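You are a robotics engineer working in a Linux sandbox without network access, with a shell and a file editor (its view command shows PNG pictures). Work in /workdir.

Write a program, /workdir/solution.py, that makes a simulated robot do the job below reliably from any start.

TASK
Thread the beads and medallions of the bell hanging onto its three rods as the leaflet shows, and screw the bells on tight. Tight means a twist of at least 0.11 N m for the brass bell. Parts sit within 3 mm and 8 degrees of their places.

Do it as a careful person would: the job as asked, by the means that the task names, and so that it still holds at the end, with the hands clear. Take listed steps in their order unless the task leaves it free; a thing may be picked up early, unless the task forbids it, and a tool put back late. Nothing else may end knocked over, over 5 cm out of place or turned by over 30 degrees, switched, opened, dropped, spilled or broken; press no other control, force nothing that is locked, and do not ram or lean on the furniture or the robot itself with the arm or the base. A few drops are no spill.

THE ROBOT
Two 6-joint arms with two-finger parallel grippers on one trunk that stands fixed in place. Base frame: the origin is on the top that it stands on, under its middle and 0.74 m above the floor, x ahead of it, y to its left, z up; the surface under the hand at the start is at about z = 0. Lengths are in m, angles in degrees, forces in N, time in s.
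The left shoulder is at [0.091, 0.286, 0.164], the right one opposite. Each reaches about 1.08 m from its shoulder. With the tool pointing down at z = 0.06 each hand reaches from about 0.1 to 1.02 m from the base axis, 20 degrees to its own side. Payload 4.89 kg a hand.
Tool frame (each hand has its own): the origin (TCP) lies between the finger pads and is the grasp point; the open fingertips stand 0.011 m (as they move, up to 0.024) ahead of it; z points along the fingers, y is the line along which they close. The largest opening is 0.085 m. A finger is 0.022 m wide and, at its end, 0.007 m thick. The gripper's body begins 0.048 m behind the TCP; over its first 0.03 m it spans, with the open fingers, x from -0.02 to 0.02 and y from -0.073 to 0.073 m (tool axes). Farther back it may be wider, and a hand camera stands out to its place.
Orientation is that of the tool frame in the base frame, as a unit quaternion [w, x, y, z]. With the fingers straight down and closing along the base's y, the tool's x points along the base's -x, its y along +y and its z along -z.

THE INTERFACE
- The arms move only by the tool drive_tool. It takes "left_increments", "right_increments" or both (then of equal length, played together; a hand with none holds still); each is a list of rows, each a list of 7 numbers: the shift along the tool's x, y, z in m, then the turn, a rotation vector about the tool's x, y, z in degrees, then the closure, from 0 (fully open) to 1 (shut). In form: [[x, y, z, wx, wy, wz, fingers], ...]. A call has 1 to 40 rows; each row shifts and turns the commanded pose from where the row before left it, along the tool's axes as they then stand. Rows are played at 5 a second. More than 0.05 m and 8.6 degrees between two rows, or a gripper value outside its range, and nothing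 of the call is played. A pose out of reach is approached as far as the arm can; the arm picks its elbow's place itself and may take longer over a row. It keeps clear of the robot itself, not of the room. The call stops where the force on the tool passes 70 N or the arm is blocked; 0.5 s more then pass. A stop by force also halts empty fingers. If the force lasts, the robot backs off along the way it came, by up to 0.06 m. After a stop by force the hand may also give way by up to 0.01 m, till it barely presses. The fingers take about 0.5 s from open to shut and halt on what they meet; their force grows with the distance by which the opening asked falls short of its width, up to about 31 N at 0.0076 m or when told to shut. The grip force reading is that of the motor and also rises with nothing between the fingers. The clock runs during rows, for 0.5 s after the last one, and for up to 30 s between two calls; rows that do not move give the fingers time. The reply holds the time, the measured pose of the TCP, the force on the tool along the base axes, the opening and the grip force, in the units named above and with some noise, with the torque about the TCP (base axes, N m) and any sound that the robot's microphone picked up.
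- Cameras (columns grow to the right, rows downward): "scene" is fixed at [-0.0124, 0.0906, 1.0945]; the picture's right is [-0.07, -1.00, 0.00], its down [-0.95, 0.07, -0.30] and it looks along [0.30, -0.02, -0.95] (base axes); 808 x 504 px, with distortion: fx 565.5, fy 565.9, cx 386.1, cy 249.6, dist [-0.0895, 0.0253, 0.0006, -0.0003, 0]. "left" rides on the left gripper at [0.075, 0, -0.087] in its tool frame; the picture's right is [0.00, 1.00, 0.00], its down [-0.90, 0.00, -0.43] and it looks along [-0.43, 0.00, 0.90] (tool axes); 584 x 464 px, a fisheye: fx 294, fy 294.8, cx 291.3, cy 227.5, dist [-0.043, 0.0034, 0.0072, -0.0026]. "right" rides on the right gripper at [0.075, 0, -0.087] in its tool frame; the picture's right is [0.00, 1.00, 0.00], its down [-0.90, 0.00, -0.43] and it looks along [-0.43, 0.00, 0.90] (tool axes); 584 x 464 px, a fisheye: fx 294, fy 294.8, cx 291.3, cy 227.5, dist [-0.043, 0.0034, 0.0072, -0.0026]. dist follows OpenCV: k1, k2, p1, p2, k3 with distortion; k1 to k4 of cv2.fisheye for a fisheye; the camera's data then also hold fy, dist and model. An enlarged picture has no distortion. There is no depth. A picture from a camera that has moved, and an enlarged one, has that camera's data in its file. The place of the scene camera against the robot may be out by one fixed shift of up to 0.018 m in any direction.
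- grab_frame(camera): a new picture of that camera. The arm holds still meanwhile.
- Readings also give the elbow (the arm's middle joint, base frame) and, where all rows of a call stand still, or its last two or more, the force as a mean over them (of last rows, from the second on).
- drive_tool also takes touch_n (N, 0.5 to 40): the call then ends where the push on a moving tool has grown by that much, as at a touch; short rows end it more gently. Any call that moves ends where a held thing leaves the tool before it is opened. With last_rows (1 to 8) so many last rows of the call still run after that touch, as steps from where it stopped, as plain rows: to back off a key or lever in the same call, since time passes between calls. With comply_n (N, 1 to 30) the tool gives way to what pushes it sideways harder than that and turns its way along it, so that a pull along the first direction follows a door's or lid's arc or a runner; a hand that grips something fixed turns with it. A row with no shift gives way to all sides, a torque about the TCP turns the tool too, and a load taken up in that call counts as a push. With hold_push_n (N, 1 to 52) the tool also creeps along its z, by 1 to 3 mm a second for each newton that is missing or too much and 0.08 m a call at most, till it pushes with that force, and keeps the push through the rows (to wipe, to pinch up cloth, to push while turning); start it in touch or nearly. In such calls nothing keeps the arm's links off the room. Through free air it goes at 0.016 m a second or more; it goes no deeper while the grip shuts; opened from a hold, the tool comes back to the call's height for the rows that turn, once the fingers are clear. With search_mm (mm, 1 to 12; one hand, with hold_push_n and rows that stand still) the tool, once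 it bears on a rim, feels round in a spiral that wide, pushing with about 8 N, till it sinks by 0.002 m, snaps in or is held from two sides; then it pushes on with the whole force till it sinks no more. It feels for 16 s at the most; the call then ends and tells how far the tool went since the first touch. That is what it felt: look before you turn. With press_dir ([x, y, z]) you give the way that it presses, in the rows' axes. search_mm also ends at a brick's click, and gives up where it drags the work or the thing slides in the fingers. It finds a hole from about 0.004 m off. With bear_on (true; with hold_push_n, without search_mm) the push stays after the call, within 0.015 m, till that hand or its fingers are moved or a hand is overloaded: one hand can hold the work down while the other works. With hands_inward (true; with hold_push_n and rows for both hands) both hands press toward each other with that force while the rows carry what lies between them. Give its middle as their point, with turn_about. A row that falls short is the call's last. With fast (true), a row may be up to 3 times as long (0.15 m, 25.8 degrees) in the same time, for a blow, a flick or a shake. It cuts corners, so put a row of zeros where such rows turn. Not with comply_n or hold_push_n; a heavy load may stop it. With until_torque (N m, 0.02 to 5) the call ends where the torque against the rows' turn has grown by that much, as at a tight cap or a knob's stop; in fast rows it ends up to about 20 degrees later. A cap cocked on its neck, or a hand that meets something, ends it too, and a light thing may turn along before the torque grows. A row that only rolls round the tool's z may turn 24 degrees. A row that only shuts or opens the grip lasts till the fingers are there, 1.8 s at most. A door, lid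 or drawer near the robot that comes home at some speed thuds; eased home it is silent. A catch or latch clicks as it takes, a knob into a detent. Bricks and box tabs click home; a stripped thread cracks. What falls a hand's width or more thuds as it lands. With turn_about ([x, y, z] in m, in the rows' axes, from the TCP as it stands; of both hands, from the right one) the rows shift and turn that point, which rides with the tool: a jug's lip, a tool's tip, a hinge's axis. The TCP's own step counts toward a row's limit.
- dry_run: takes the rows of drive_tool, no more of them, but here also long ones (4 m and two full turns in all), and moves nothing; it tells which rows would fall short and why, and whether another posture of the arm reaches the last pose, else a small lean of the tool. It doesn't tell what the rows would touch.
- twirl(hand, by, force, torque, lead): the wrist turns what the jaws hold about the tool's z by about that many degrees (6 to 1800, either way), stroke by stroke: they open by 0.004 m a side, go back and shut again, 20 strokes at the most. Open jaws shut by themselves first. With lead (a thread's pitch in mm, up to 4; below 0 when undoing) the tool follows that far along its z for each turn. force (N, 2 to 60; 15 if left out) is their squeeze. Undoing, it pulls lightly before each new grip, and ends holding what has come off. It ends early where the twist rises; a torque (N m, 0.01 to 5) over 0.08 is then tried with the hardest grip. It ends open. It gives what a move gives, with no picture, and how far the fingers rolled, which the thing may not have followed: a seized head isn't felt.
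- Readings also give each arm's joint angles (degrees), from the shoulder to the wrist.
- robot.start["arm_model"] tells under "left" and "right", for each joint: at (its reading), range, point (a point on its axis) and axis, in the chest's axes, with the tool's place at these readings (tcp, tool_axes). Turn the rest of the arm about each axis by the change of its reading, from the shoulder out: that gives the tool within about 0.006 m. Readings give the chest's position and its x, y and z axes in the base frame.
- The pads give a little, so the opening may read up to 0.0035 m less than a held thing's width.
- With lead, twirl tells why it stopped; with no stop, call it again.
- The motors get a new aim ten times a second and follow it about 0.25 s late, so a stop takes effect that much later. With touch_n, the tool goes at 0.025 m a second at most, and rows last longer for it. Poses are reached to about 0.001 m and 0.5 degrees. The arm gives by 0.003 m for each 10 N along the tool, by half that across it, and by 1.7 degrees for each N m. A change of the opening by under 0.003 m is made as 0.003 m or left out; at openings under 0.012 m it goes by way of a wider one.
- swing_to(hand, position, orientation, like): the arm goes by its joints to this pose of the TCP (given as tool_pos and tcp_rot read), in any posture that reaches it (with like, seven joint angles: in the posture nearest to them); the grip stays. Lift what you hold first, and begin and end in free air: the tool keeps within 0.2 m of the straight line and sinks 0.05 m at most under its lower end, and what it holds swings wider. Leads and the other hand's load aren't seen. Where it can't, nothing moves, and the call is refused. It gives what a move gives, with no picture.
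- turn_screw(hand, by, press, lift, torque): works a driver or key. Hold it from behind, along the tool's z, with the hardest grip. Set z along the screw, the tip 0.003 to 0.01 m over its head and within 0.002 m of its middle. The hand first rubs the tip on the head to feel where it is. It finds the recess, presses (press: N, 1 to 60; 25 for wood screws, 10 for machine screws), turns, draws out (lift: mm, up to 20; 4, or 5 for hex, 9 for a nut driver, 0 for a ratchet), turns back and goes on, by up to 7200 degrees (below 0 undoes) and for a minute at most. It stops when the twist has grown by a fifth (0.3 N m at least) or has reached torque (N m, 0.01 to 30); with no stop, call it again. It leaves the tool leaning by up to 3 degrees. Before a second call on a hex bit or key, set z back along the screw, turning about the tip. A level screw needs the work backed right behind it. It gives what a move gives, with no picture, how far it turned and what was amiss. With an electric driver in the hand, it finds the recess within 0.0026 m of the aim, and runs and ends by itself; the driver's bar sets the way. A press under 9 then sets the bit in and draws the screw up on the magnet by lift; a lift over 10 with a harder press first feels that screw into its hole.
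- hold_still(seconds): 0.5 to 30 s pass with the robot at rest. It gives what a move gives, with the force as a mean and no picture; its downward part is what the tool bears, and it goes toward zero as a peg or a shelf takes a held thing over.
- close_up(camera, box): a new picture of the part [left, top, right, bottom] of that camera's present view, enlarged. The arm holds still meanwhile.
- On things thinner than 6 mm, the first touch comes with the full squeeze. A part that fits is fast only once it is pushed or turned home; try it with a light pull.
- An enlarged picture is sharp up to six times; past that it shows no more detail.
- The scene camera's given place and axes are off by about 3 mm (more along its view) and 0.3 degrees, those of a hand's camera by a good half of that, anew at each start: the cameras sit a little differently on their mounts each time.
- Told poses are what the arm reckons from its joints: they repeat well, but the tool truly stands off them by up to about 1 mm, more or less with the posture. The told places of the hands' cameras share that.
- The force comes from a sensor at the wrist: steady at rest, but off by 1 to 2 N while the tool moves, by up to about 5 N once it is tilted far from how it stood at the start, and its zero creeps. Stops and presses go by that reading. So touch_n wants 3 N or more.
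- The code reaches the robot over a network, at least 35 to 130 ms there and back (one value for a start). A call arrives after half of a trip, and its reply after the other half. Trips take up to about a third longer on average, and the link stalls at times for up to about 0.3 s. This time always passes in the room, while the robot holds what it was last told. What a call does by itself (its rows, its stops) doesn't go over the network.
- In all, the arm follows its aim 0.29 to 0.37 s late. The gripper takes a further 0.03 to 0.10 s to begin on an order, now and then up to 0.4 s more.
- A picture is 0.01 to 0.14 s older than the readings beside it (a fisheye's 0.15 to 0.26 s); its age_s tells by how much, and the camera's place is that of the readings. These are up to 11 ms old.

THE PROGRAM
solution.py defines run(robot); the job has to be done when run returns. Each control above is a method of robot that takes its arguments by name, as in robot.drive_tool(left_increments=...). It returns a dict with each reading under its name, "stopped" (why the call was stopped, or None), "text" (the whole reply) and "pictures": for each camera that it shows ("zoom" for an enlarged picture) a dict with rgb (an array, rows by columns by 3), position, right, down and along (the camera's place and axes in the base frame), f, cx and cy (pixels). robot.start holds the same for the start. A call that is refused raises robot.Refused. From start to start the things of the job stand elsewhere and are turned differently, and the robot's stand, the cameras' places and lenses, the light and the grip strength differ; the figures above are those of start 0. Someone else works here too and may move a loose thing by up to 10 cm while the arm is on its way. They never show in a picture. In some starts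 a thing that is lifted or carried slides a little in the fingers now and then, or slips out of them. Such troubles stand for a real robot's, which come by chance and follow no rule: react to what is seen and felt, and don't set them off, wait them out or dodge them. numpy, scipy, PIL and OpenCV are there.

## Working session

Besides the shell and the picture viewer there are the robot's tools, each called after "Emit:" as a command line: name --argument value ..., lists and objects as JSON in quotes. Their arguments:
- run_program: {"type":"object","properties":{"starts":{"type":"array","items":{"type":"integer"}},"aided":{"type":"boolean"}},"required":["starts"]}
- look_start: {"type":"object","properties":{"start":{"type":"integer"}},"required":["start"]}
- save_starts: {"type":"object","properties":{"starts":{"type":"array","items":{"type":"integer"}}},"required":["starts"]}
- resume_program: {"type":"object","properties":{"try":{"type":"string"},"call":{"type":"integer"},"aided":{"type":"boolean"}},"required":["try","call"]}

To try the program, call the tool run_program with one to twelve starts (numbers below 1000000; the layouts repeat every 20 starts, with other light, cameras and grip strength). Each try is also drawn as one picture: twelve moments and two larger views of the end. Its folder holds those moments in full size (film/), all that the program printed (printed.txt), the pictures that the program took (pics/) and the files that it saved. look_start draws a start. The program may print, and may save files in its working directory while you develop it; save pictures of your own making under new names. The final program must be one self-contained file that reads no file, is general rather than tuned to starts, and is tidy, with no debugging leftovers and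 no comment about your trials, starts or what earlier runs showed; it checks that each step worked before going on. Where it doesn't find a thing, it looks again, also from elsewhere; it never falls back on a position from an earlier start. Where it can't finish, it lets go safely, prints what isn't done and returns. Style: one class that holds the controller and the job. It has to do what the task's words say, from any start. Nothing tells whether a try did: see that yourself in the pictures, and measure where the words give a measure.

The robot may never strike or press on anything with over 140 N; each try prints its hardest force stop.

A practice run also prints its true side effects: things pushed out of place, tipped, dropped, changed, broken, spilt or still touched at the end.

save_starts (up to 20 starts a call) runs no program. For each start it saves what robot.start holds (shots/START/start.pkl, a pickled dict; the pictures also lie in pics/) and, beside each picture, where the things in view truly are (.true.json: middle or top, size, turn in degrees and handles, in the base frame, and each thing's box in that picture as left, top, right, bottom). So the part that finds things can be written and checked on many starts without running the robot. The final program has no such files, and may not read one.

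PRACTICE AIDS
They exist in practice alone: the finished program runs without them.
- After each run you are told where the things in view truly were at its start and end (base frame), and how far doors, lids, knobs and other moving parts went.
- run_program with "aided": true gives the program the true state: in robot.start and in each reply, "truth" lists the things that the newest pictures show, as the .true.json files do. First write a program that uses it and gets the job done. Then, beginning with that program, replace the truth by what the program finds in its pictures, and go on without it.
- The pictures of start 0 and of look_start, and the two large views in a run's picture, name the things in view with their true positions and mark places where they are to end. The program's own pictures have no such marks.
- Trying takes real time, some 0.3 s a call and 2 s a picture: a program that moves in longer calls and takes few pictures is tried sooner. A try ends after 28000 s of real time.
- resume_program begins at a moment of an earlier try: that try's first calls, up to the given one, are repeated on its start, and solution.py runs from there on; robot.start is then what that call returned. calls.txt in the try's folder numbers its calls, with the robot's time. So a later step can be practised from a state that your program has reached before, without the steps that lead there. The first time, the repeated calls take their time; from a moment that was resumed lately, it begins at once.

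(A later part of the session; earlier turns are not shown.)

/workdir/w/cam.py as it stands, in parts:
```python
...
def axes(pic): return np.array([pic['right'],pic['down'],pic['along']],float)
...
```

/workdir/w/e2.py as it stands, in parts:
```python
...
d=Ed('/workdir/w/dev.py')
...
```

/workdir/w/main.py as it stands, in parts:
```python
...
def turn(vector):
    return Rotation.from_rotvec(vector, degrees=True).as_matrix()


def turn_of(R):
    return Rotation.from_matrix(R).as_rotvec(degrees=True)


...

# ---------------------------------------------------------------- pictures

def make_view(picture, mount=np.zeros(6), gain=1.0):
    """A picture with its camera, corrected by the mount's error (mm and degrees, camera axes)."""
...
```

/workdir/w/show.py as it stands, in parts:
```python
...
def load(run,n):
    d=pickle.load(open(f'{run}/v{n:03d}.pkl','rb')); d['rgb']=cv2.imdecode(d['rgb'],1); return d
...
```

Emit:
run_program --starts '[0,1,2,3,4,5,6,7]' --aided true

```text
start 0: the program ran to its end; ended at 876 s after 625 calls; force stops 0; side effects: none; picture: runs/017_start0/film.png
truly, at the start (base frame, m): green round bead middle [0.285, 0.27, 0.015], turned -90.0 degrees; blue mirror medallion middle [0.341, -0.34, 0.027], turned -95.0 degrees; yellow barrel bead middle [0.347, 0.27, 0.018], turned -90.0 degrees; yellow barrel bead middle [0.285, 0.204, 0.018], turned -90.0 degrees; orange mirror medallion middle [0.346, -0.274, 0.027], turned -95.0 degrees; pink round bead middle [0.347, 0.204, 0.015], turned -90.0 degrees; green round bead middle [0.285, 0.138, 0.015], turned -90.0 degrees; blue mirror medallion middle [0.335, -0.405, 0.027], turned -95.0 degrees; yellow barrel bead middle [0.347, 0.138, 0.018],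 turned -90.0 degrees; brass bell middle [0.284, -0.269, 0.024], turned -95.0 degrees; brass bell middle [0.279, -0.335, 0.024], turned -95.0 degrees; brass bell middle [0.273, -0.4, 0.024], turned -95.0 degrees; hanger bar middle [0.295, -0.08, 0.076], turned -90.0 degrees; bell hanging leaflet middle [0.55, -0.34, 0.133], turned -91.0 degrees; bead bar holder middle [0.295, -0.08, 0.014], turned -90.0 degrees; bead tray middle [0.316, 0.204, 0.007], turned -90.0 degrees
truly, at the end (base frame, m): green round bead middle [0.295, -0.16, 0.049], turned -91.0 degrees; blue mirror medallion middle [0.295, 0.0, 0.081], turned -91.0 degrees; yellow barrel bead middle [0.295, -0.161, 0.116], turned -42.0 degrees; yellow barrel bead middle [0.295, 0.0, 0.116], turned 9.0 degrees; orange mirror medallion middle [0.295, -0.08, 0.087], turned -90.0 degrees; pink round bead middle [0.295, -0.08, 0.119], turned -144.0 degrees; green round bead middle [0.295, -0.001, 0.049], turned -93.0 degrees; blue mirror medallion middle [0.295, -0.16, 0.081], turned -90.0 degrees; yellow barrel bead middle [0.295, -0.08, 0.052], turned -86.0 degrees; brass bell middle [0.295, 0.0, 0.147], turned -125.0 degrees; brass bell middle [0.295, -0.08, 0.147], turned -133.0 degrees; brass bell middle [0.295, -0.16, 0.147], turned -115.0 degrees

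start 1: the program ran to its end; ended at 959 s after 630 calls; force stops 14, the hardest at 98 N; side effects: none; picture: runs/017_start1/film.png
truly, at the start (base frame, m): green round bead middle [0.268, 0.158, 0.015], turned -87.0 degrees; blue mirror medallion middle [0.334, -0.449, 0.027], turned -93.0 degrees; yellow barrel bead middle [0.33, 0.162, 0.018], turned -87.0 degrees; yellow barrel bead middle [0.271, 0.093, 0.018], turned -87.0 degrees; orange mirror medallion middle [0.337, -0.383, 0.027], turned -93.0 degrees; pink round bead middle [0.333, 0.096, 0.015], turned -87.0 degrees; green round bead middle [0.275, 0.027, 0.015], turned -87.0 degrees; blue mirror medallion middle [0.33, -0.515, 0.027], turned -93.0 degrees; yellow barrel bead middle [0.337, 0.03, 0.018], turned -87.0 degrees; brass bell middle [0.275, -0.38, 0.024], turned -93.0 degrees; brass bell middle [0.272, -0.446, 0.024], turned -93.0 degrees; brass bell middle [0.269, -0.512, 0.024], turned -93.0 degrees; bead tray middle [0.302, 0.094, 0.007], turned -87.0 degrees
truly, at the end (base frame, m): green round bead middle [0.295, -0.26, 0.049], turned -82.0 degrees; blue mirror medallion middle [0.295, -0.099, 0.081], turned -90.0 degrees; yellow barrel bead middle [0.33, 0.162, 0.018], turned -87.0 degrees; yellow barrel bead middle [0.271, 0.092, 0.018], turned -87.0 degrees; orange mirror medallion middle [0.295, -0.179, 0.087], turned -77.0 degrees; pink round bead middle [0.333, 0.096, 0.015], turned -87.0 degrees; green round bead middle [0.295, -0.1, 0.049], turned -82.0 degrees; blue mirror medallion middle [0.741, -0.175, 0.022], turned 91.0 degrees; yellow barrel bead middle [0.295, -0.179, 0.052], turned -86.0 degrees; brass bell middle [0.275, -0.38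, 0.024], turned -93.0 degrees; brass bell middle [0.272, -0.446, 0.024], turned -93.0 degrees; brass bell middle [0.268, -0.512, 0.024], turned -93.0 degrees
Stopped: no blue medallion is found.
Not done: the yellow bead is not on the left rod.
Not done: the bell is not on the left rod.
Not done: no bell is tight on the left rod.
Not done: the pink bead is not on the middle rod.
Not done: the bell is not on the middle rod.
Not done: no bell is tight on the middle rod.
Not done: the blue medallion is not on the right rod.
Not done: the yellow bead is not on the right rod.
Not done: the bell is not on the right rod.
Not done: no bell is tight on the right rod.

start 2: the program ran to its end; ended at 953 s after 626 calls; force stops 12, the hardest at 89 N; side effects: pressed on wally- with the arm or base; picture: runs/017_start2/film.png
truly, at the start (base frame, m): green round bead middle [0.235, 0.249, 0.015], turned -87.0 degrees; blue mirror medallion middle [0.294, -0.356, 0.027], turned -93.0 degrees; yellow barrel bead middle [0.296, 0.252, 0.018], turned -87.0 degrees; yellow barrel bead middle [0.238, 0.183, 0.018], turned -87.0 degrees; orange mirror medallion middle [0.297, -0.29, 0.027], turned -93.0 degrees; pink round bead middle [0.3, 0.186, 0.015], turned -87.0 degrees; green round bead middle [0.241, 0.117, 0.015], turned -87.0 degrees; blue mirror medallion middle [0.291, -0.422, 0.027], turned -93.0 degrees; yellow barrel bead middle [0.303, 0.12, 0.018], turned -87.0 degrees; brass bell middle [0.235, -0.287, 0.024], turned -93.0 degrees; brass bell middle [0.232, -0.353, 0.024], turned -93.0 degrees; brass bell middle [0.229, -0.419, 0.024], turned -93.0 degrees; bell hanging leaflet middle [0.535, -0.346, 0.133], turned -83.0 degrees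; hanger bar middle [0.245, -0.08, 0.076], turned -90.0 degrees
truly, at the end (base frame, m): green round bead middle [0.246, -0.159, 0.049], turned -82.0 degrees; blue mirror medallion middle [0.245, 0.001, 0.081], turned -90.0 degrees; yellow barrel bead middle [0.246, -0.08, 0.052], turned -85.0 degrees; yellow barrel bead middle [0.238, 0.183, 0.018], turned -87.0 degrees; orange mirror medallion middle [0.652, 0.264, 0.008], turned -67.0 degrees; pink round bead middle [0.3, 0.186, 0.015], turned -87.0 degrees; green round bead middle [0.246, 0.0, 0.049], turned -82.0 degrees; blue mirror medallion middle [0.289, -0.42, 0.013], turned -95.0 degrees; yellow barrel bead middle [0.603, 0.401, 0.011], turned 116.0 degrees; brass bell middle [0.269, -0.284, 0.024], turned -100.0 degrees; brass bell middle [0.264, -0.349, 0.024], turned -107.0 degrees; brass bell middle [0.253, -0.412, 0.024], turned -96.0 degrees
Stopped: no orange medallion can be picked up.
Not done: the yellow bead is not on the left rod.
Not done: the bell is not on the left rod.
Not done: no bell is tight on the left rod.
Not done: the orange medallion is not on the middle rod.
Not done: the pink bead is not on the middle rod.
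Not done: the bell is not on the middle rod.
Not done: no bell is tight on the middle rod.
Not done: the blue medallion is not on the right rod.
Not done: the yellow bead is not on the right rod.
Not done: the bell is not on the right rod.
Not done: no bell is tight on the right rod.

start 3: the program ran to its end; ended at 965 s after 699 calls; force stops 16, the hardest at 97 N; side effects: none; picture: runs/017_start3/film.png
truly, at the start (base frame, m): green round bead middle [0.234, 0.199, 0.015], turned -86.0 degrees; blue mirror medallion middle [0.291, -0.4, 0.027], turned -90.0 degrees; yellow barrel bead middle [0.295, 0.203, 0.018], turned -86.0 degrees; yellow barrel bead middle [0.238, 0.133, 0.018], turned -86.0 degrees; orange mirror medallion middle [0.291, -0.334, 0.027], turned -90.0 degrees; pink round bead middle [0.3, 0.137, 0.015], turned -86.0 degrees; green round bead middle [0.242, 0.067, 0.015], turned -86.0 degrees; blue mirror medallion middle [0.291, -0.466, 0.027], turned -90.0 degrees; yellow barrel bead middle [0.304, 0.071, 0.018], turned -86.0 degrees; brass bell middle [0.229, -0.334, 0.024], turned -90.0 degrees; brass bell middle [0.229, -0.4, 0.024], turned -90.0 degrees; brass bell middle [0.229, -0.466, 0.024], turned -90.0 degrees; bell hanging leaflet middle [0.515, -0.445, 0.133], turned -93.0 degrees; hanger bar middle [0.245, -0.13, 0.076], turned -90.0 degrees; bell tray middle [0.26, -0.4, 0.007], turned -90.0 degrees; bead bar holder middle [0.245, -0.13, 0.014], turned -90.0 degrees
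truly, at the end (base frame, m): green round bead middle [0.244, -0.21, 0.049], turned -93.0 degrees; blue mirror medallion middle [0.245, -0.05, 0.081], turned -58.0 degrees; yellow barrel bead middle [0.245, -0.13, 0.052], turned -84.0 degrees; yellow barrel bead middle [0.245, -0.05, 0.116], turned -85.0 degrees; orange mirror medallion middle [0.246, -0.13, 0.087], turned -136.0 degrees; pink round bead middle [0.246, -0.13, 0.119], turned -93.0 degrees; green round bead middle [0.245, -0.05, 0.049], turned -70.0 degrees; blue mirror medallion middle [0.245, -0.21, 0.081], turned -103.0 degrees; yellow barrel bead middle [0.671, 0.129, 0.011], turned -9.0 degrees; brass bell middle [0.229, -0.334, 0.024], turned -90.0 degrees; brass bell middle [0.229, -0.4, 0.024], turned -90.0 degrees; brass bell middle [0.229, -0.466, 0.024], turned -90.0 degrees
Stopped: no yellow bead is found.
Not done: the bell is not on the left rod.
Not done: no bell is tight on the left rod.
Not done: the bell is not on the middle rod.
Not done: no bell is tight on the middle rod.
Not done: the yellow bead is not on the right rod.
Not done: the bell is not on the right rod.
Not done: no bell is tight on the right rod.

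start 4: the program ran to its end; ended at 1193 s after 848 calls; force stops 0; side effects: none; picture: runs/017_start4/film.png
truly, at the start (base frame, m): green round bead middle [0.281, 0.224, 0.015], turned -92.0 degrees; blue mirror medallion middle [0.35, -0.401, 0.027], turned -97.0 degrees; yellow barrel bead middle [0.343, 0.222, 0.018], turned -92.0 degrees; yellow barrel bead middle [0.279, 0.158, 0.018], turned -92.0 degrees; orange mirror medallion middle [0.358, -0.335, 0.027], turned -97.0 degrees; pink round bead middle [0.341, 0.156, 0.015], turned -92.0 degrees; green round bead middle [0.277, 0.092, 0.015], turned -92.0 degrees; blue mirror medallion middle [0.342, -0.466, 0.027], turned -97.0 degrees; yellow barrel bead middle [0.339, 0.09, 0.018], turned -92.0 degrees; brass bell middle [0.297, -0.328, 0.024], turned -97.0 degrees; brass bell middle [0.289, -0.393, 0.024], turned -97.0 degrees; brass bell middle [0.281, -0.459, 0.024], turned -97.0 degrees; bell hanging leaflet middle [0.569, -0.444, 0.133], turned -94.0 degrees
truly, at the end (base frame, m): green round bead middle [0.295, -0.21, 0.049], turned -94.0 degrees; blue mirror medallion middle [0.296, -0.05, 0.081], turned -91.0 degrees; yellow barrel bead middle [0.294, -0.209, 0.116], turned -93.0 degrees; yellow barrel bead middle [0.296, -0.05, 0.116], turned -94.0 degrees; orange mirror medallion middle [0.296, -0.129, 0.087], turned -91.0 degrees; pink round bead middle [0.296, -0.129, 0.119], turned 84.0 degrees; green round bead middle [0.296, -0.049, 0.049], turned -35.0 degrees; blue mirror medallion middle [0.295, -0.209, 0.081], turned -90.0 degrees; yellow barrel bead middle [0.296, -0.129, 0.052], turned -94.0 degrees; brass bell middle [0.295, -0.05,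 0.147], turned -128.0 degrees; brass bell middle [0.295, -0.13, 0.147], turned -134.0 degrees; brass bell middle [0.295, -0.21, 0.147], turned -20.0 degrees

start 5: the program ran to its end; ended at 1048 s after 708 calls; force stops 0; side effects: none; picture: runs/017_start5/film.png
truly, at the start (base frame, m): green round bead middle [0.291, 0.267, 0.015], turned -95.0 degrees; blue mirror medallion middle [0.341, -0.35, 0.027], turned -90.0 degrees; yellow barrel bead middle [0.353, 0.261, 0.018], turned -95.0 degrees; yellow barrel bead middle [0.285, 0.201, 0.018], turned -95.0 degrees; orange mirror medallion middle [0.341, -0.284, 0.027], turned -90.0 degrees; pink round bead middle [0.347, 0.196, 0.015], turned -95.0 degrees; green round bead middle [0.279, 0.135, 0.015], turned -95.0 degrees; blue mirror medallion middle [0.341, -0.416, 0.027], turned -90.0 degrees; yellow barrel bead middle [0.341, 0.13, 0.018], turned -95.0 degrees; brass bell middle [0.279, -0.284, 0.024], turned -90.0 degrees; brass bell middle [0.279, -0.35, 0.024], turned -90.0 degrees; brass bell middle [0.279, -0.416, 0.024], turned -90.0 degrees; bell hanging leaflet middle [0.598, -0.356, 0.133], turned -94.0 degrees; hanger bar middle [0.295, -0.08, 0.076], turned -90.0 degrees; bead bar holder middle [0.295, -0.08, 0.014], turned -90.0 degrees; bead tray middle [0.316, 0.198, 0.007], turned -95.0 degrees
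truly, at the end (base frame, m): green round bead middle [0.295, -0.16, 0.049], turned -102.0 degrees; blue mirror medallion middle [0.294, -0.001, 0.081], turned -91.0 degrees; yellow barrel bead middle [0.295, -0.16, 0.116], turned -126.0 degrees; yellow barrel bead middle [0.294, 0.0, 0.116], turned -97.0 degrees; orange mirror medallion middle [0.296, -0.08, 0.087], turned -90.0 degrees; pink round bead middle [0.296, -0.08, 0.119], turned -127.0 degrees; blue mirror medallion middle [0.295, -0.16, 0.081], turned -90.0 degrees; yellow barrel bead middle [0.295, -0.08, 0.052], turned -103.0 degrees; brass bell middle [0.295, 0.0, 0.147], turned 160.0 degrees; brass bell middle [0.295, -0.08, 0.147], turned -124.0 degrees; brass bell middle [0.295, -0.16, 0.147], turned -115.0 degrees

start 6: the program ran to its end; ended at 930 s after 636 calls; force stops 0; side effects: none; picture: runs/017_start6/film.png
truly, at the start (base frame, m): green round bead middle [0.219, 0.312, 0.015], turned -87.0 degrees; blue mirror medallion middle [0.289, -0.291, 0.027], turned -93.0 degrees; yellow barrel bead middle [0.281, 0.315, 0.018], turned -87.0 degrees; yellow barrel bead middle [0.222, 0.246, 0.018], turned -87.0 degrees; orange mirror medallion middle [0.293, -0.226, 0.027], turned -93.0 degrees; pink round bead middle [0.284, 0.249, 0.015], turned -87.0 degrees; green round bead middle [0.225, 0.18, 0.015], turned -87.0 degrees; blue mirror medallion middle [0.286, -0.357, 0.027], turned -93.0 degrees; yellow barrel bead middle [0.287, 0.183, 0.018], turned -87.0 degrees; brass bell middle [0.231, -0.222, 0.024], turned -93.0 degrees; brass bell middle [0.228, -0.288, 0.024], turned -93.0 degrees; brass bell middle [0.224, -0.354, 0.024], turned -93.0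 degrees; hanger bar middle [0.245, -0.03, 0.076], turned -90.0 degrees; bead bar holder middle [0.245, -0.03, 0.014], turned -90.0 degrees; bead tray middle [0.253, 0.248, 0.007], turned -87.0 degrees; bell hanging leaflet middle [0.532, -0.325, 0.133], turned -90.0 degrees
truly, at the end (base frame, m): green round bead middle [0.245, -0.11, 0.049], turned -58.0 degrees; blue mirror medallion middle [0.246, 0.05, 0.081], turned -91.0 degrees; yellow barrel bead middle [0.246, -0.111, 0.116], turned -57.0 degrees; yellow barrel bead middle [0.246, 0.05, 0.116], turned -88.0 degrees; orange mirror medallion middle [0.246, -0.03, 0.087], turned -90.0 degrees; pink round bead middle [0.246, -0.03, 0.119], turned -115.0 degrees; green round bead middle [0.245, 0.049, 0.049], turned -84.0 degrees; blue mirror medallion middle [0.246, -0.11, 0.081], turned -91.0 degrees; yellow barrel bead middle [0.245, -0.03, 0.052], turned -86.0 degrees; brass bell middle [0.245, 0.05, 0.147], turned -121.0 degrees; brass bell middle [0.245, -0.03, 0.147], turned -135.0 degrees; brass bell middle [0.245, -0.11, 0.147], turned -126.0 degrees

start 7: the program ran to its end; ended at 937 s after 616 calls; force stops 16, the hardest at 91 N; side effects: none; picture: runs/017_start7/film.png
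truly, at the start (base frame, m): green round bead middle [0.272, 0.207, 0.015], turned -85.0 degrees; blue mirror medallion middle [0.341, -0.411, 0.027], turned -102.0 degrees; yellow barrel bead middle [0.334, 0.213, 0.018], turned -85.0 degrees; yellow barrel bead middle [0.278, 0.142, 0.018], turned -85.0 degrees; orange mirror medallion middle [0.354, -0.347, 0.027], turned -102.0 degrees; pink round bead middle [0.34, 0.147, 0.015], turned -85.0 degrees; green round bead middle [0.284, 0.076, 0.015], turned -85.0 degrees; blue mirror medallion middle [0.327, -0.476, 0.027], turned -102.0 degrees; yellow barrel bead middle [0.346, 0.082, 0.018], turned -85.0 degrees; brass bell middle [0.293, -0.334, 0.024], turned -102.0 degrees; brass bell middle [0.28, -0.399, 0.024], turned -102.0 degrees; brass bell middle [0.267, -0.464, 0.024], turned -102.0 degrees; bell hanging leaflet middle [0.542, -0.429, 0.133], turned -90.0 degrees; bell tray middle [0.31, -0.405, 0.007], turned -102.0 degrees; hanger bar middle [0.295, -0.13, 0.076], turned -90.0 degrees; bead bar holder middle [0.295, -0.13, 0.014], turned -90.0 degrees
truly, at the end (base frame, m): green round bead middle [0.296, -0.209, 0.049], turned -78.0 degrees; blue mirror medallion middle [0.295, -0.049, 0.081], turned 90.0 degrees; yellow barrel bead middle [0.295, -0.13, 0.052], turned -83.0 degrees; yellow barrel bead middle [0.278, 0.142, 0.018], turned -85.0 degrees; orange mirror medallion middle [0.294, -0.13, 0.087], turned -90.0 degrees; pink round bead middle [0.34, 0.147, 0.015], turned -85.0 degrees; green round bead middle [0.295, -0.049, 0.049], turned -79.0 degrees; blue mirror medallion middle [0.716, 0.251, 0.008], turned 7.0 degrees; yellow barrel bead middle [0.682, 0.129, 0.011],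 turned -37.0 degrees; brass bell middle [0.293, -0.334, 0.024], turned -102.0 degrees; brass bell middle [0.28, -0.399, 0.024], turned -102.0 degrees; brass bell middle [0.267, -0.464, 0.024], turned -102.0 degrees
Stopped: no blue medallion is found.
Not done: the yellow bead is not on the left rod.
Not done: the bell is not on the left rod.
Not done: no bell is tight on the left rod.
Not done: the pink bead is not on the middle rod.
Not done: the bell is not on the middle rod.
Not done: no bell is tight on the middle rod.
Not done: the blue medallion is not on the right rod.
Not done: the yellow bead is not on the right rod.
Not done: the bell is not on the right rod.
Not done: no bell is tight on the right rod.
```

```bash
cd /workdir && grep -n -A40 -m1 "DROP blue" runs/017_start1/events.txt | cut -c1-230; grep -n "stopped\|force on\|blocked" runs/017_start1/log.txt | cut -c1-260 | head -20
```

```text
43: 210.6 DROP blue medallion mid [ 0.3364 -0.3779  0.2283]
44- 213.3 HEARD ['heard: thud']
45- 214.4 thread  -> False 
46- 225.6 on_rod  -> None  pic60
47- 229.5 survey [[ 0.3364 -0.378   0.3   ],[blue medallion]] -> None [<bell [ 0.2721 -0.4463  0.023 ] tilt0@0 yaw0.0 s0.80 c0.82>,<bell [ 0.2687 -0.5122  0.023 ] tilt0@0 yaw0.0 s0.83 c0.89>,<bell [ 0.2756 -0.3802  0.023 ] tilt0@0
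48- 229.5 find [blue medallion,[ 0.3364 -0.378   0.2301]] -> <blue medallion [ 0.374  -0.3156  0.0118] tilt88@-64 yaw-1.2 s0.78 c0.42> TRUE blue mirror medallion err [-1.  -1.6  3.8] tilt 90
49- 229.5 plan_grip  -> <grip [ 0.3762 -0.3201  0.029 ] yaw-244 lean0 w0.0440 upFalse> 
50- 242.2 look_closely  -> <blue medallion [ 0.3758 -0.3152  0.0089] tilt90@116 yaw-121.3 s0.75 c0.44> TRUE blue mirror medallion err [ 0.8 -1.2  0.9] tilt 90 pic64
51- 242.2 plan_grip  -> <grip [ 0.3736 -0.3107  0.0265] yaw-244 lean0 w0.0438 upFalse> 
52- 252.2 pick  -> True 
53- 263.4 set_down  -> None [0.5237 0.1734 0.0257] [<blue medallion [0.5198 0.17   0.0091] tilt90@40 yaw-164.2 s0.00 c0.00>]
54- 267.8 find [blue medallion,[0.5236 0.1732 0.2296]] -> <blue medallion [0.5198 0.17   0.0091] tilt90@40 yaw-164.2 s0.00 c0.00> TRUE yellow barrel bead err [189.8   8.   -8.9] tilt 0
55- 273.6 plan_grip  -> <grip [0.5158 0.1666 0.0289] yaw40 lean-30 w0.0439 upFalse> 
56- 279.8 look_closely  -> <blue medallion [0.5208 0.1698 0.0083] tilt90@-140 yaw-106.3 s0.80 c0.62> TRUE blue mirror medallion err [ 0.8 -0.2  0.3] tilt 90 pic65
57- 279.8 plan_grip  -> <grip [0.5092 0.16   0.0282] yaw40 lean-30 w0.0438 upFalse> 
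58- 289.8 pick  -> True 
59- 313.9 HEARD ['heard: thud']
60- 313.9 set_down  -> None [0.5188 0.1795 0.154 ] [<blue medallion [0.5036 0.1666 0.1396] tilt0@148 yaw-50.2 s0.00 c0.00>]
61- 317.5 find [blue medallion,[0.5189 0.1794 0.2297]] -> <blue medallion [0.5036 0.1666 0.1396] tilt0@148 yaw-50.2 s0.00 c0.00> TRUE blue mirror medallion err [-16.4  -3.4 131.6] tilt 90
62- 317.5 plan_grip  -> <grip [0.5036 0.1666 0.1616] yaw-230 lean0 w0.0159 upTrue> 
63- 326.3 look_closely  -> None  pic66
64- 326.3 pick  -> False 
65- 346.0 is_solid  -> True  pic70
66- 346.0 survey [[0.5036 0.1667 0.36  ],[blue medallion]] -> None [<bell [ 0.2721 -0.4463  0.023 ] tilt0@0 yaw0.0 s0.80 c0.82>,<bell [ 0.2687 -0.5122  0.023 ] tilt0@0 yaw0.0 s0.83 c0.89>,<bell [ 0.2756 -0.3802  0.023 ] tilt0@0 ya
67- 346.0 find [blue medallion,[0.5036 0.1667 0.2318]] -> <blue medallion [0.5027 0.1668 0.027 ] tilt0@0 yaw-230.3 s0.76 c0.76> TRUE blue mirror medallion err [-1.3 -0.2  5. ] tilt 180
68- 346.0 plan_grip  -> <grip [0.5027 0.1668 0.049 ] yaw-230 lean0 w0.0158 upTrue> 
69- 355.4 look_closely  -> <blue medallion [0.5043 0.1665 0.0228] tilt0@134 yaw-229.9 s0.79 c0.87> TRUE blue mirror medallion err [ 0.3 -0.5  0.8] tilt 180 pic71
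70- 355.4 plan_grip  -> <grip [0.5043 0.1665 0.0448] yaw-230 lean0 w0.0158 upTrue> 
71- 365.3 pick  -> True 
72- 371.7 measure_held  -> True [ 0.0357 -0.0512 23.103 ] bore [-0.0083 -0.01   -0.9999] pic72
73- 371.7 hover  -> True 
74- 378.6 lower_onto  -> True tip [ 0.2951 -0.1004  0.135 ] F [-0.3, -0.8, 1.2] foot 0.0585
75- 379.9 thread  -> True 
76- 385.6 on_rod  -> <blue medallion [ 0.2948 -0.0993  0.0804] tilt0@0 yaw89.9 s0.76 c0.66>  pic74
77- 385.6 add [blue medallion,0] -> None 
78- 385.6 find [orange medallion,[ 0.2958 -0.1804  0.135 ]] -> <orange medallion [ 0.3373 -0.3836  0.027 ] tilt0@0 yaw86.9 s0.78 c0.75> TRUE orange mirror medallion err [0.3 0.4 0. ] tilt 0
79- 392.0 plan_grip  -> <grip [ 0.3373 -0.3836  0.049 ] yaw87 lean0 w0.0158 upTrue> 
80- 398.3 look_closely  -> <orange medallion [ 0.3376 -0.3846  0.0278] tilt0@-133 yaw88.0 s0.77 c0.97> TRUE orange mirror medallion err [ 0.6 -0.6  0.8] tilt 0 pic75
81- 398.3 plan_grip  -> <grip [ 0.3376 -0.3846  0.0498] yaw88 lean0 w0.0158 upTrue> 
82- 406.5 pick  -> True 
83- 406.5 ASKEW 12.61877965232037
1215: 295.7 drive_tool l 12 {} [0.5198, 0.1812, 0.3669] J6 20.7 F [0.7, -2.5, 0.0] T [0.2, 0.01, -0.18] gap 0.044 stopped in row 12 (left hand): the arm was blocked (hand on something outside); the commanded pose is now the  
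1217: 312.6 drive_tool l 40 {'touch_n': 6} [0.5189, 0.1794, 0.1541] J6 20.5 F [0.2, -3.1, 0.4] T [0.3, -0.08, -0.19] gap 0.044 stopped in row 35 (left hand): the arm was blocked; the commanded pose is now the measured one 
1990: 546.0 drive_tool l 12 {} [0.5339, 0.1818, 0.3625] J6 22.0 F [-0.6, -3.2, 0.1] T [0.27, -0.1, -0.14] gap 0.044 stopped in row 12 (left hand): the arm was blocked; the commanded pose is now the measured one 
1991: 550.2 drive_tool l 40 {'touch_n': 6} [0.534, 0.1816, 0.3115] J6 21.8 F [-0.2, -2.8, -0.1] T [0.24, -0.07, -0.12] gap 0.044 stopped in row 19 (left hand): the arm was blocked; the commanded pose is now the measured one 
2004: 556.0 drive_tool l 2 {} [0.5322, 0.1815, 0.3182] J6 21.9 F [-0.5, -3.0, -0.1] T [0.24, -0.07, -0.14] gap 0.064 stopped in row 2 (left hand): the arm was blocked; the commanded pose is now the measured one 
2015: 561.9 drive_tool l 2 {} [0.5304, 0.1813, 0.329] J6 22.0 F [-0.5, -3.1, 0.1] T [0.25, -0.08, -0.15] gap 0.0848 stopped in row 2 (left hand): the arm was blocked; the commanded pose is now the measured one 
2096: 569.0 drive_tool l 1 {} [0.5285, 0.1811, 0.3362] J6 22.0 F [-0.6, -2.6, 0.0] T [0.21, -0.08, -0.07] gap 0.0848 stopped in row 1 (left hand): the arm was blocked; the commanded pose is now the measured one 
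2132: 574.9 drive_tool l 19 {} [0.5149, 0.1818, 0.3611] J6 22.0 F [0.0, -3.1, 0.4] T [0.27, -0.08, -0.18] gap 0.0848 stopped in row 2 (left hand): the arm was blocked (hand on something outside); the commanded pose is now the m 
2293: 631.5 drive_tool l 8 {} [0.5332, 0.1816, 0.3639] J6 20.6 F [-0.4, -3.2, 0.3] T [0.28, -0.14, -0.16] gap 0.044 stopped in row 2 (left hand): the arm was blocked (hand on something outside); the commanded pose is now the m 
2294: 633.4 drive_tool l 40 {'touch_n': 6} [0.5335, 0.1814, 0.3494] J6 20.6 F [-0.3, -3.2, 0.4] T [0.29, -0.15, -0.16] gap 0.044 stopped in row 7 (left hand): the arm was blocked (hand on something outside); the commanded pose is now the m 
2307: 639.2 drive_tool l 1 {} [0.5319, 0.1816, 0.3539] J6 20.6 F [-0.5, -2.8, 0.5] T [0.27, -0.12, -0.12] gap 0.0608 stopped in row 1 (left hand): the arm was blocked; the commanded pose is now the measured one 
2611: 741.3 drive_tool l 17 {} [0.5334, 0.1827, 0.3622] J6 21.0 F [-0.1, -3.0, 0.1] T [0.26, -0.08, -0.15] gap 0.044 stopped in row 17 (left hand): the arm was blocked (hand on something outside); the commanded pose is now the  
2612: 743.4 drive_tool l 40 {'touch_n': 6} [0.5337, 0.1825, 0.344] J6 21.1 F [-0.2, -2.8, 0.5] T [0.28, -0.11, -0.13] gap 0.044 stopped in row 8 (left hand): the arm was blocked; the commanded pose is now the measured one 
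2625: 749.2 drive_tool l 1 {} [0.5323, 0.1824, 0.348] J6 21.3 F [0.0, -3.6, 0.2] T [0.3, -0.07, -0.22] gap 0.064 stopped in row 1 (left hand): the arm was blocked; the commanded pose is now the measured one 
2755: 781.8 drive_tool r 13 {} [0.6844, -0.2357, 0.4113] J6 -63.8 F [0.2, -0.3, -0.4] T [0.04, 0.04, 0.03] gap 0.0359 stopped in row 13 (right hand): the force on the tool passed its limit at 70 N (the readings are from after th 
2798: 786.6 drive_tool r 3 {} [0.6884, -0.2299, 0.4084] J6 -64.3 F [-3.6, -1.9, 0.5] T [0.16, -0.3, -0.09] gap 0.0356 stopped in row 3 (right hand): the force on the tool passed its limit at 72 N (the readings are from after the 
2842: 798.9 drive_tool r 7 {} [0.7057, -0.2015, 0.3736] J6 -23.1 F [-0.8, -0.4, 1.2] T [0.04, -0.06, 0.01] gap 0.0853 stopped in row 6 (right hand): the force on the tool passed its limit at 74 N (the readings are from after the 
2877: 804.5 drive_tool r 11 {} [0.7063, -0.1731, 0.3727] J6 33.9 F [-0.9, 0.1, 0.2] T [-0.03, -0.09, 0.03] gap 0.0853 stopped in row 10 (right hand): the force on the tool passed its limit at 84 N (the readings are from after th 
2920: 810.8 drive_tool r 17 {} [0.7078, -0.1764, 0.3754] J6 -34.3 F [3.5, 0.5, -3.5] T [-0.02, 0.21, 0.0] gap 0.0413 stopped in row 12 (right hand): the force on the tool passed its limit at 98 N (the readings are from after th 
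2963: 815.8 drive_tool r 10 {} [0.7008, -0.1803, 0.379] J6 -42.9 F [-0.3, -0.8, 1.2] T [0.07, -0.02, 0.04] gap 0.0392 stopped in row 5 (right hand): the force on the tool passed its limit at 71 N (the readings are from after the 
```

View /workdir/runs/017_start2/film.png

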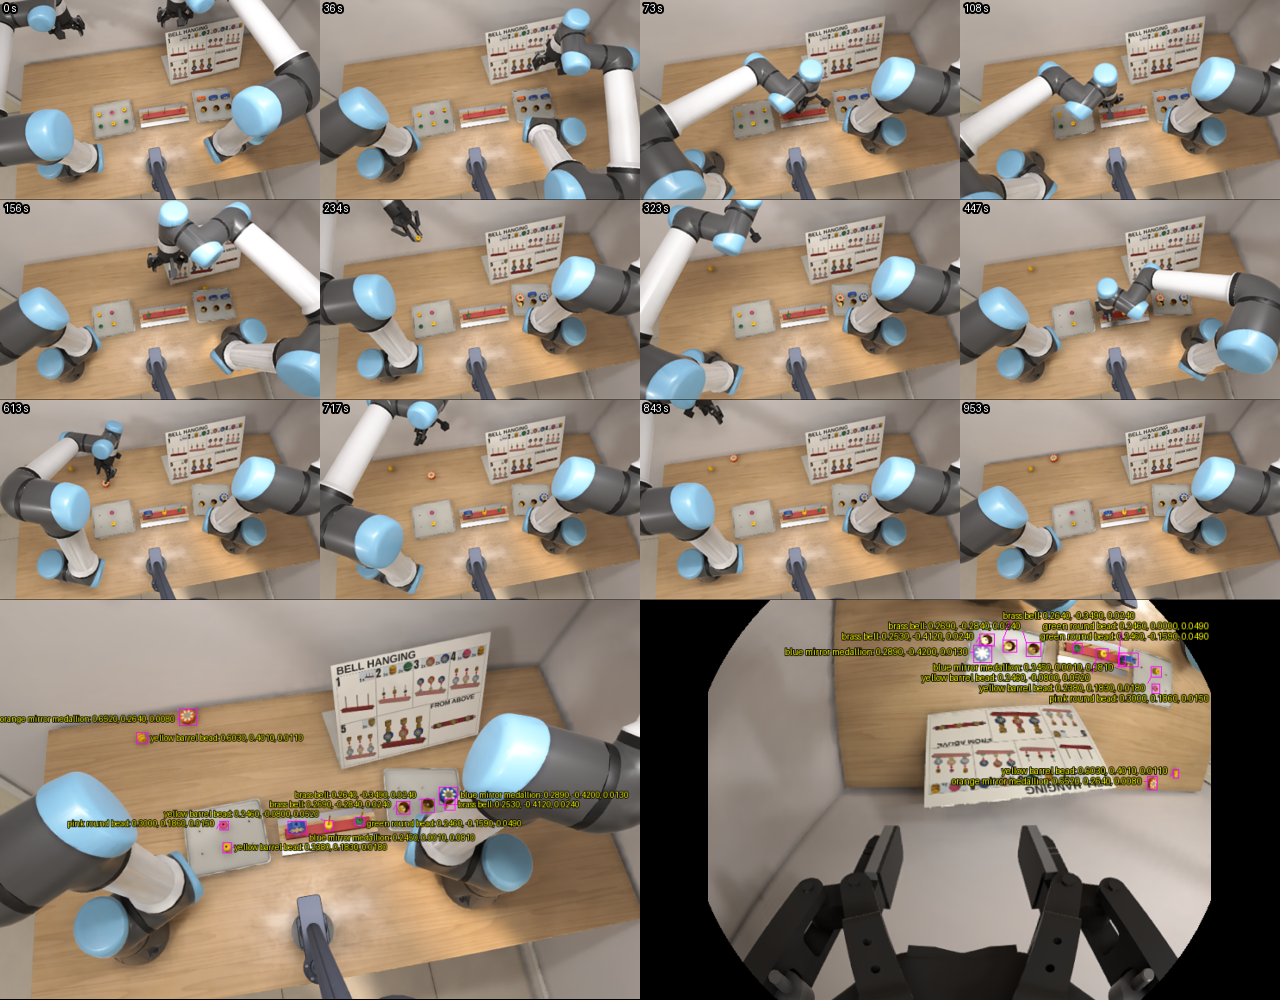

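```bash
cd /workdir && cat > w/t10.py <<'EOF'
import sys,pickle; sys.path.insert(0,'w')
from main import *; from mont import mont
ims=[]
for s in range(20):
    st=pickle.load(open(f'shots/{s}/start.pkl','rb')); pic=st['pictures']['scene']
    v=make_view(pic)
    x,y=np.meshgrid(np.arange(1.0,-0.3,-0.005),np.arange(1.0,-1.0,-0.005),indexing='ij')
    P=np.dstack([x,y,0*x]); loc=(P-v.eye)@v.axes.T; f=loc[...,:2]/loc[...,2:]; r2=(f**2).sum(-1,keepdims=True); d=pic['dist']
    uv=f*(1+d[0]*r2+d[1]*r2**2)*v.f+v.c
    im=cv2.remap(pic['rgb'],np.float32(uv),None,cv2.INTER_LINEAR)[:,:,::-1].copy()
    for xx in (0.5,0.6,0.7,0.8):
        r=int((1-xx)/0.005); im[r,::4]=(255,0,0)
    for yy in (-0.8,-0.6,0,0.6,0.8):
        c=int((1-yy)/0.005); im[::4,c]=(255,0,0)
    cv2.putText(im,str(s),(4,22),0,0.8,(255,0,255),2); ims.append(im)
cv2.imwrite('w/a.png',np.vstack([np.hstack(ims[i:i+4]) for i in range(0,20,4)]))
EOF
python3 w/t10.py
```

```text
(no output)
```

View /workdir/w/a.png

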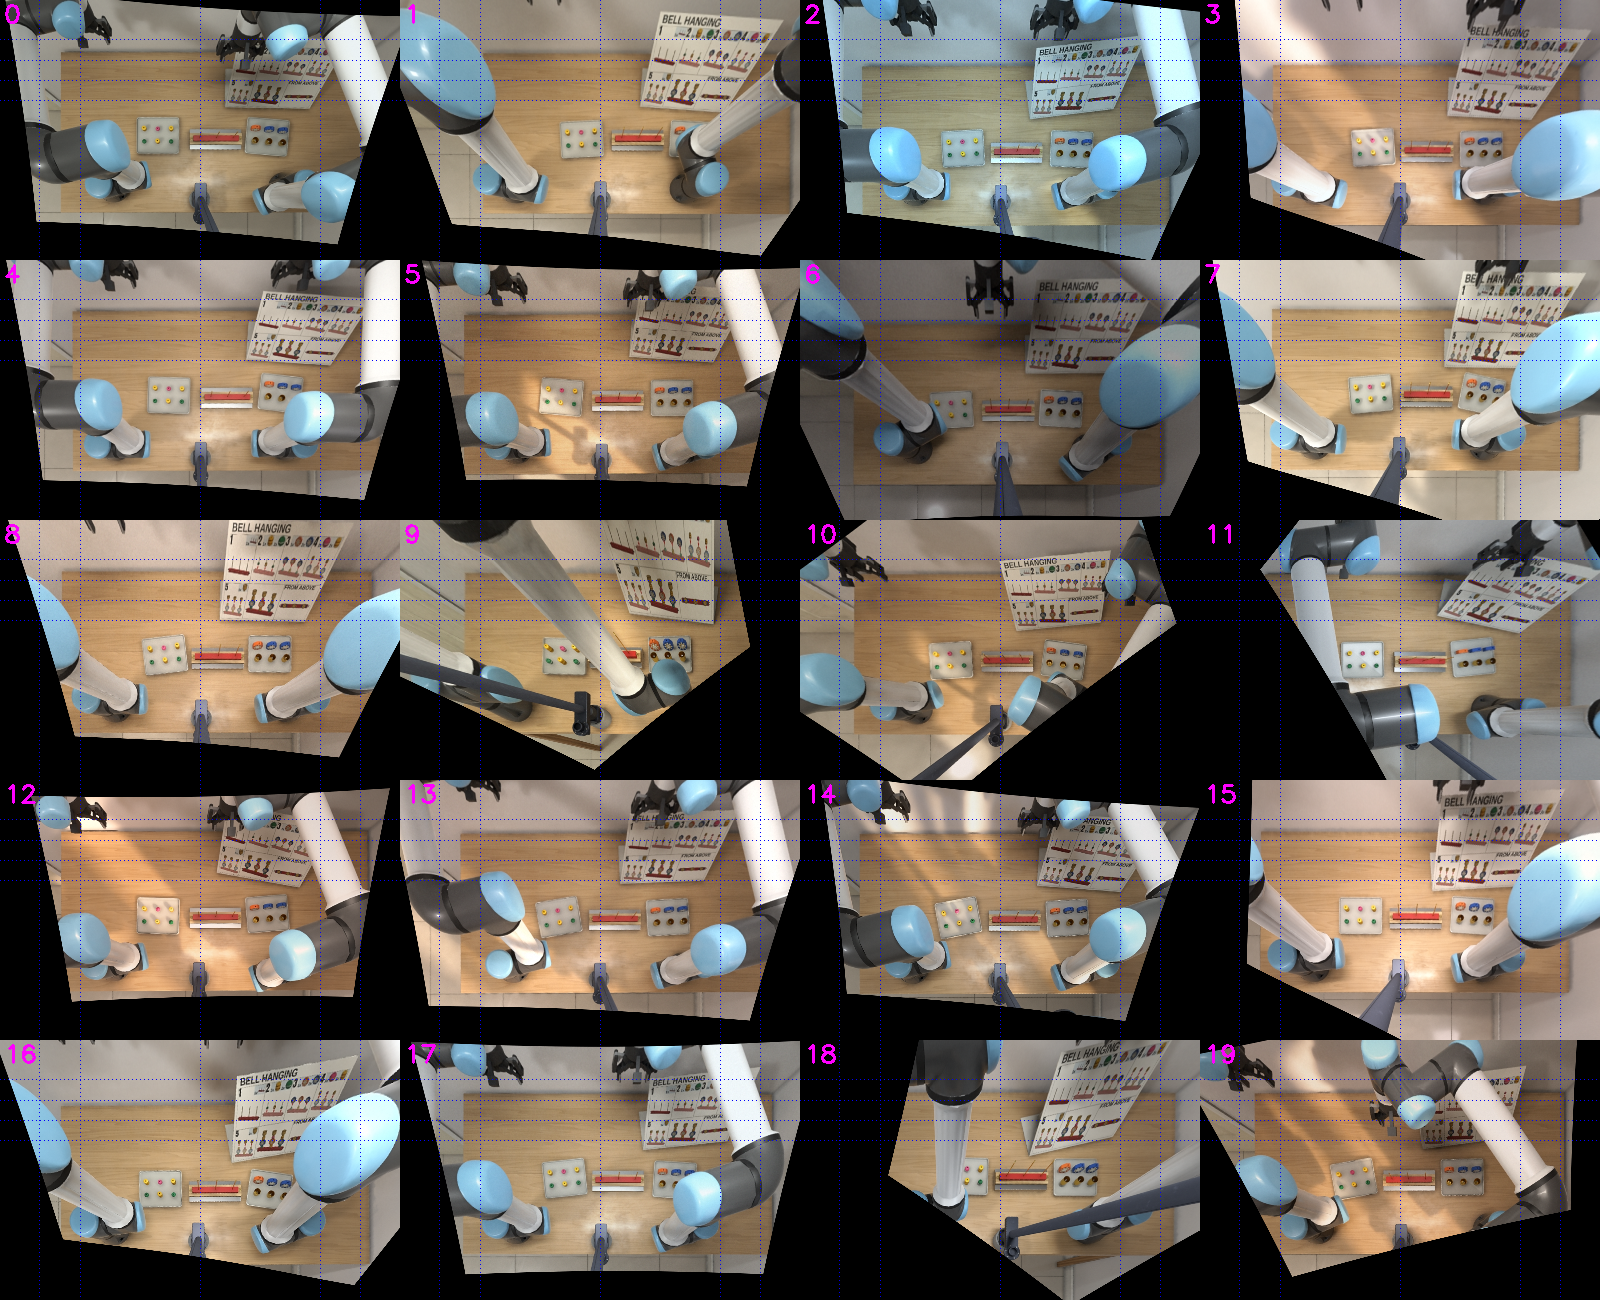

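```bash
cd /workdir && cat > w/ik.py <<'EOF'
import sys,pickle; sys.path.insert(0,'/workdir/w')
from main import *
np.set_printoptions(precision=3,suppress=True,linewidth=200)
st=pickle.load(open('/workdir/shots/0/start.pkl','rb')); CH=np.array(st['chest position'])
def fk(hand,q):
    m=st['arm_model'][hand]; R=np.eye(3); t=np.zeros(3); P=[];A=[]
    for at,pt,ax,a in zip(m['at'],m['point'],m['axis'],q):
        pt=R@pt+t; ax=R@ax; P.append(pt+CH); A.append(ax); Q=turn(ax*(a-at)); R=Q@R; t=Q@(t-pt)+pt
    return R@m['tcp']+t+CH,R@np.array(m['tool_axes']).T,np.array(P),np.array(A)
def idx(hand): return [i for i,r in enumerate(st['arm_model'][hand]['range']) if r[1]-r[0]>5]
def ik(hand,p,R,q0=None):
    q=np.array(st['arm_model'][hand]['at'] if q0 is None else q0,float); I=idx(hand)
    p0,R0=fk(hand,q)[:2]; rv=turn_of(R@R0.T)
    for t in (0.25,0.5,0.75,1):
        pp,RR=p0+t*(p-p0),turn(t*rv)@R0
        def err(x):
            qq=q.copy(); qq[I]=x; a,B=fk(hand,qq)[:2]; return np.r_[(a-pp)*300,turn_of(B@RR.T)]
        r=least_squares(err,q[I]); q[I]=r.x
    return q,r.cost
if __name__=='__main__':
    for h in ('left','right'):
        m=st['arm_model'][h]; print(h,m['at'],m['range']); print(*fk(h,m['at']),sep='\n')
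EOF
python3 w/ik.py
```

```text
left [-13.11, 1.8, 0.0, 96.71, 98.49, 90.0, -13.12] [[-170.0, 170.0], [-95.0, 112.0], [0.0, 0.0], [2.0, 164.0], [-66.0, 273.0], [-170.0, 170.0], [-175.0, 175.0]]
[0.578 0.403 0.289]
[[-1.  0. -0.]
 [ 0.  1.  0.]
 [ 0.  0. -1.]]
[[0.06  0.42  0.164]
 [0.091 0.286 0.164]
 [0.091 0.286 0.164]
 [0.075 0.416 0.589]
 [0.452 0.504 0.531]
 [0.481 0.381 0.531]
 [0.578 0.403 0.431]]
[[ 0.     0.    -1.   ]
 [-0.227  0.974  0.   ]
 [ 0.     0.     0.   ]
 [-0.227  0.974  0.   ]
 [ 0.227 -0.974  0.   ]
 [ 0.974  0.227 -0.   ]
 [ 0.     0.     1.   ]]
right [23.52, 0.95, 0.0, 87.09, 88.1, 90.08, 23.66] [[-170.0, 170.0], [-95.0, 112.0], [0.0, 0.0], [2.0, 164.0], [-66.0, 273.0], [-170.0, 170.0], [-175.0, 175.0]]
[ 0.464 -0.098  0.36 ]
[[-1.     0.002  0.002]
 [ 0.002  1.    -0.001]
 [-0.002 -0.001 -1.   ]]
[[ 0.06  -0.42   0.164]
 [ 0.005 -0.293  0.164]
 [ 0.005 -0.293  0.164]
 [ 0.064 -0.411  0.589]
 [ 0.423 -0.254  0.602]
 [ 0.372 -0.138  0.602]
 [ 0.464 -0.098  0.502]]
[[ 0.     0.     1.   ]
 [-0.399  0.917  0.   ]
 [ 0.     0.     0.   ]
 [-0.399  0.917  0.   ]
 [ 0.399 -0.917  0.   ]
 [-0.917 -0.399 -0.001]
 [ 0.002 -0.001 -1.   ]]
```

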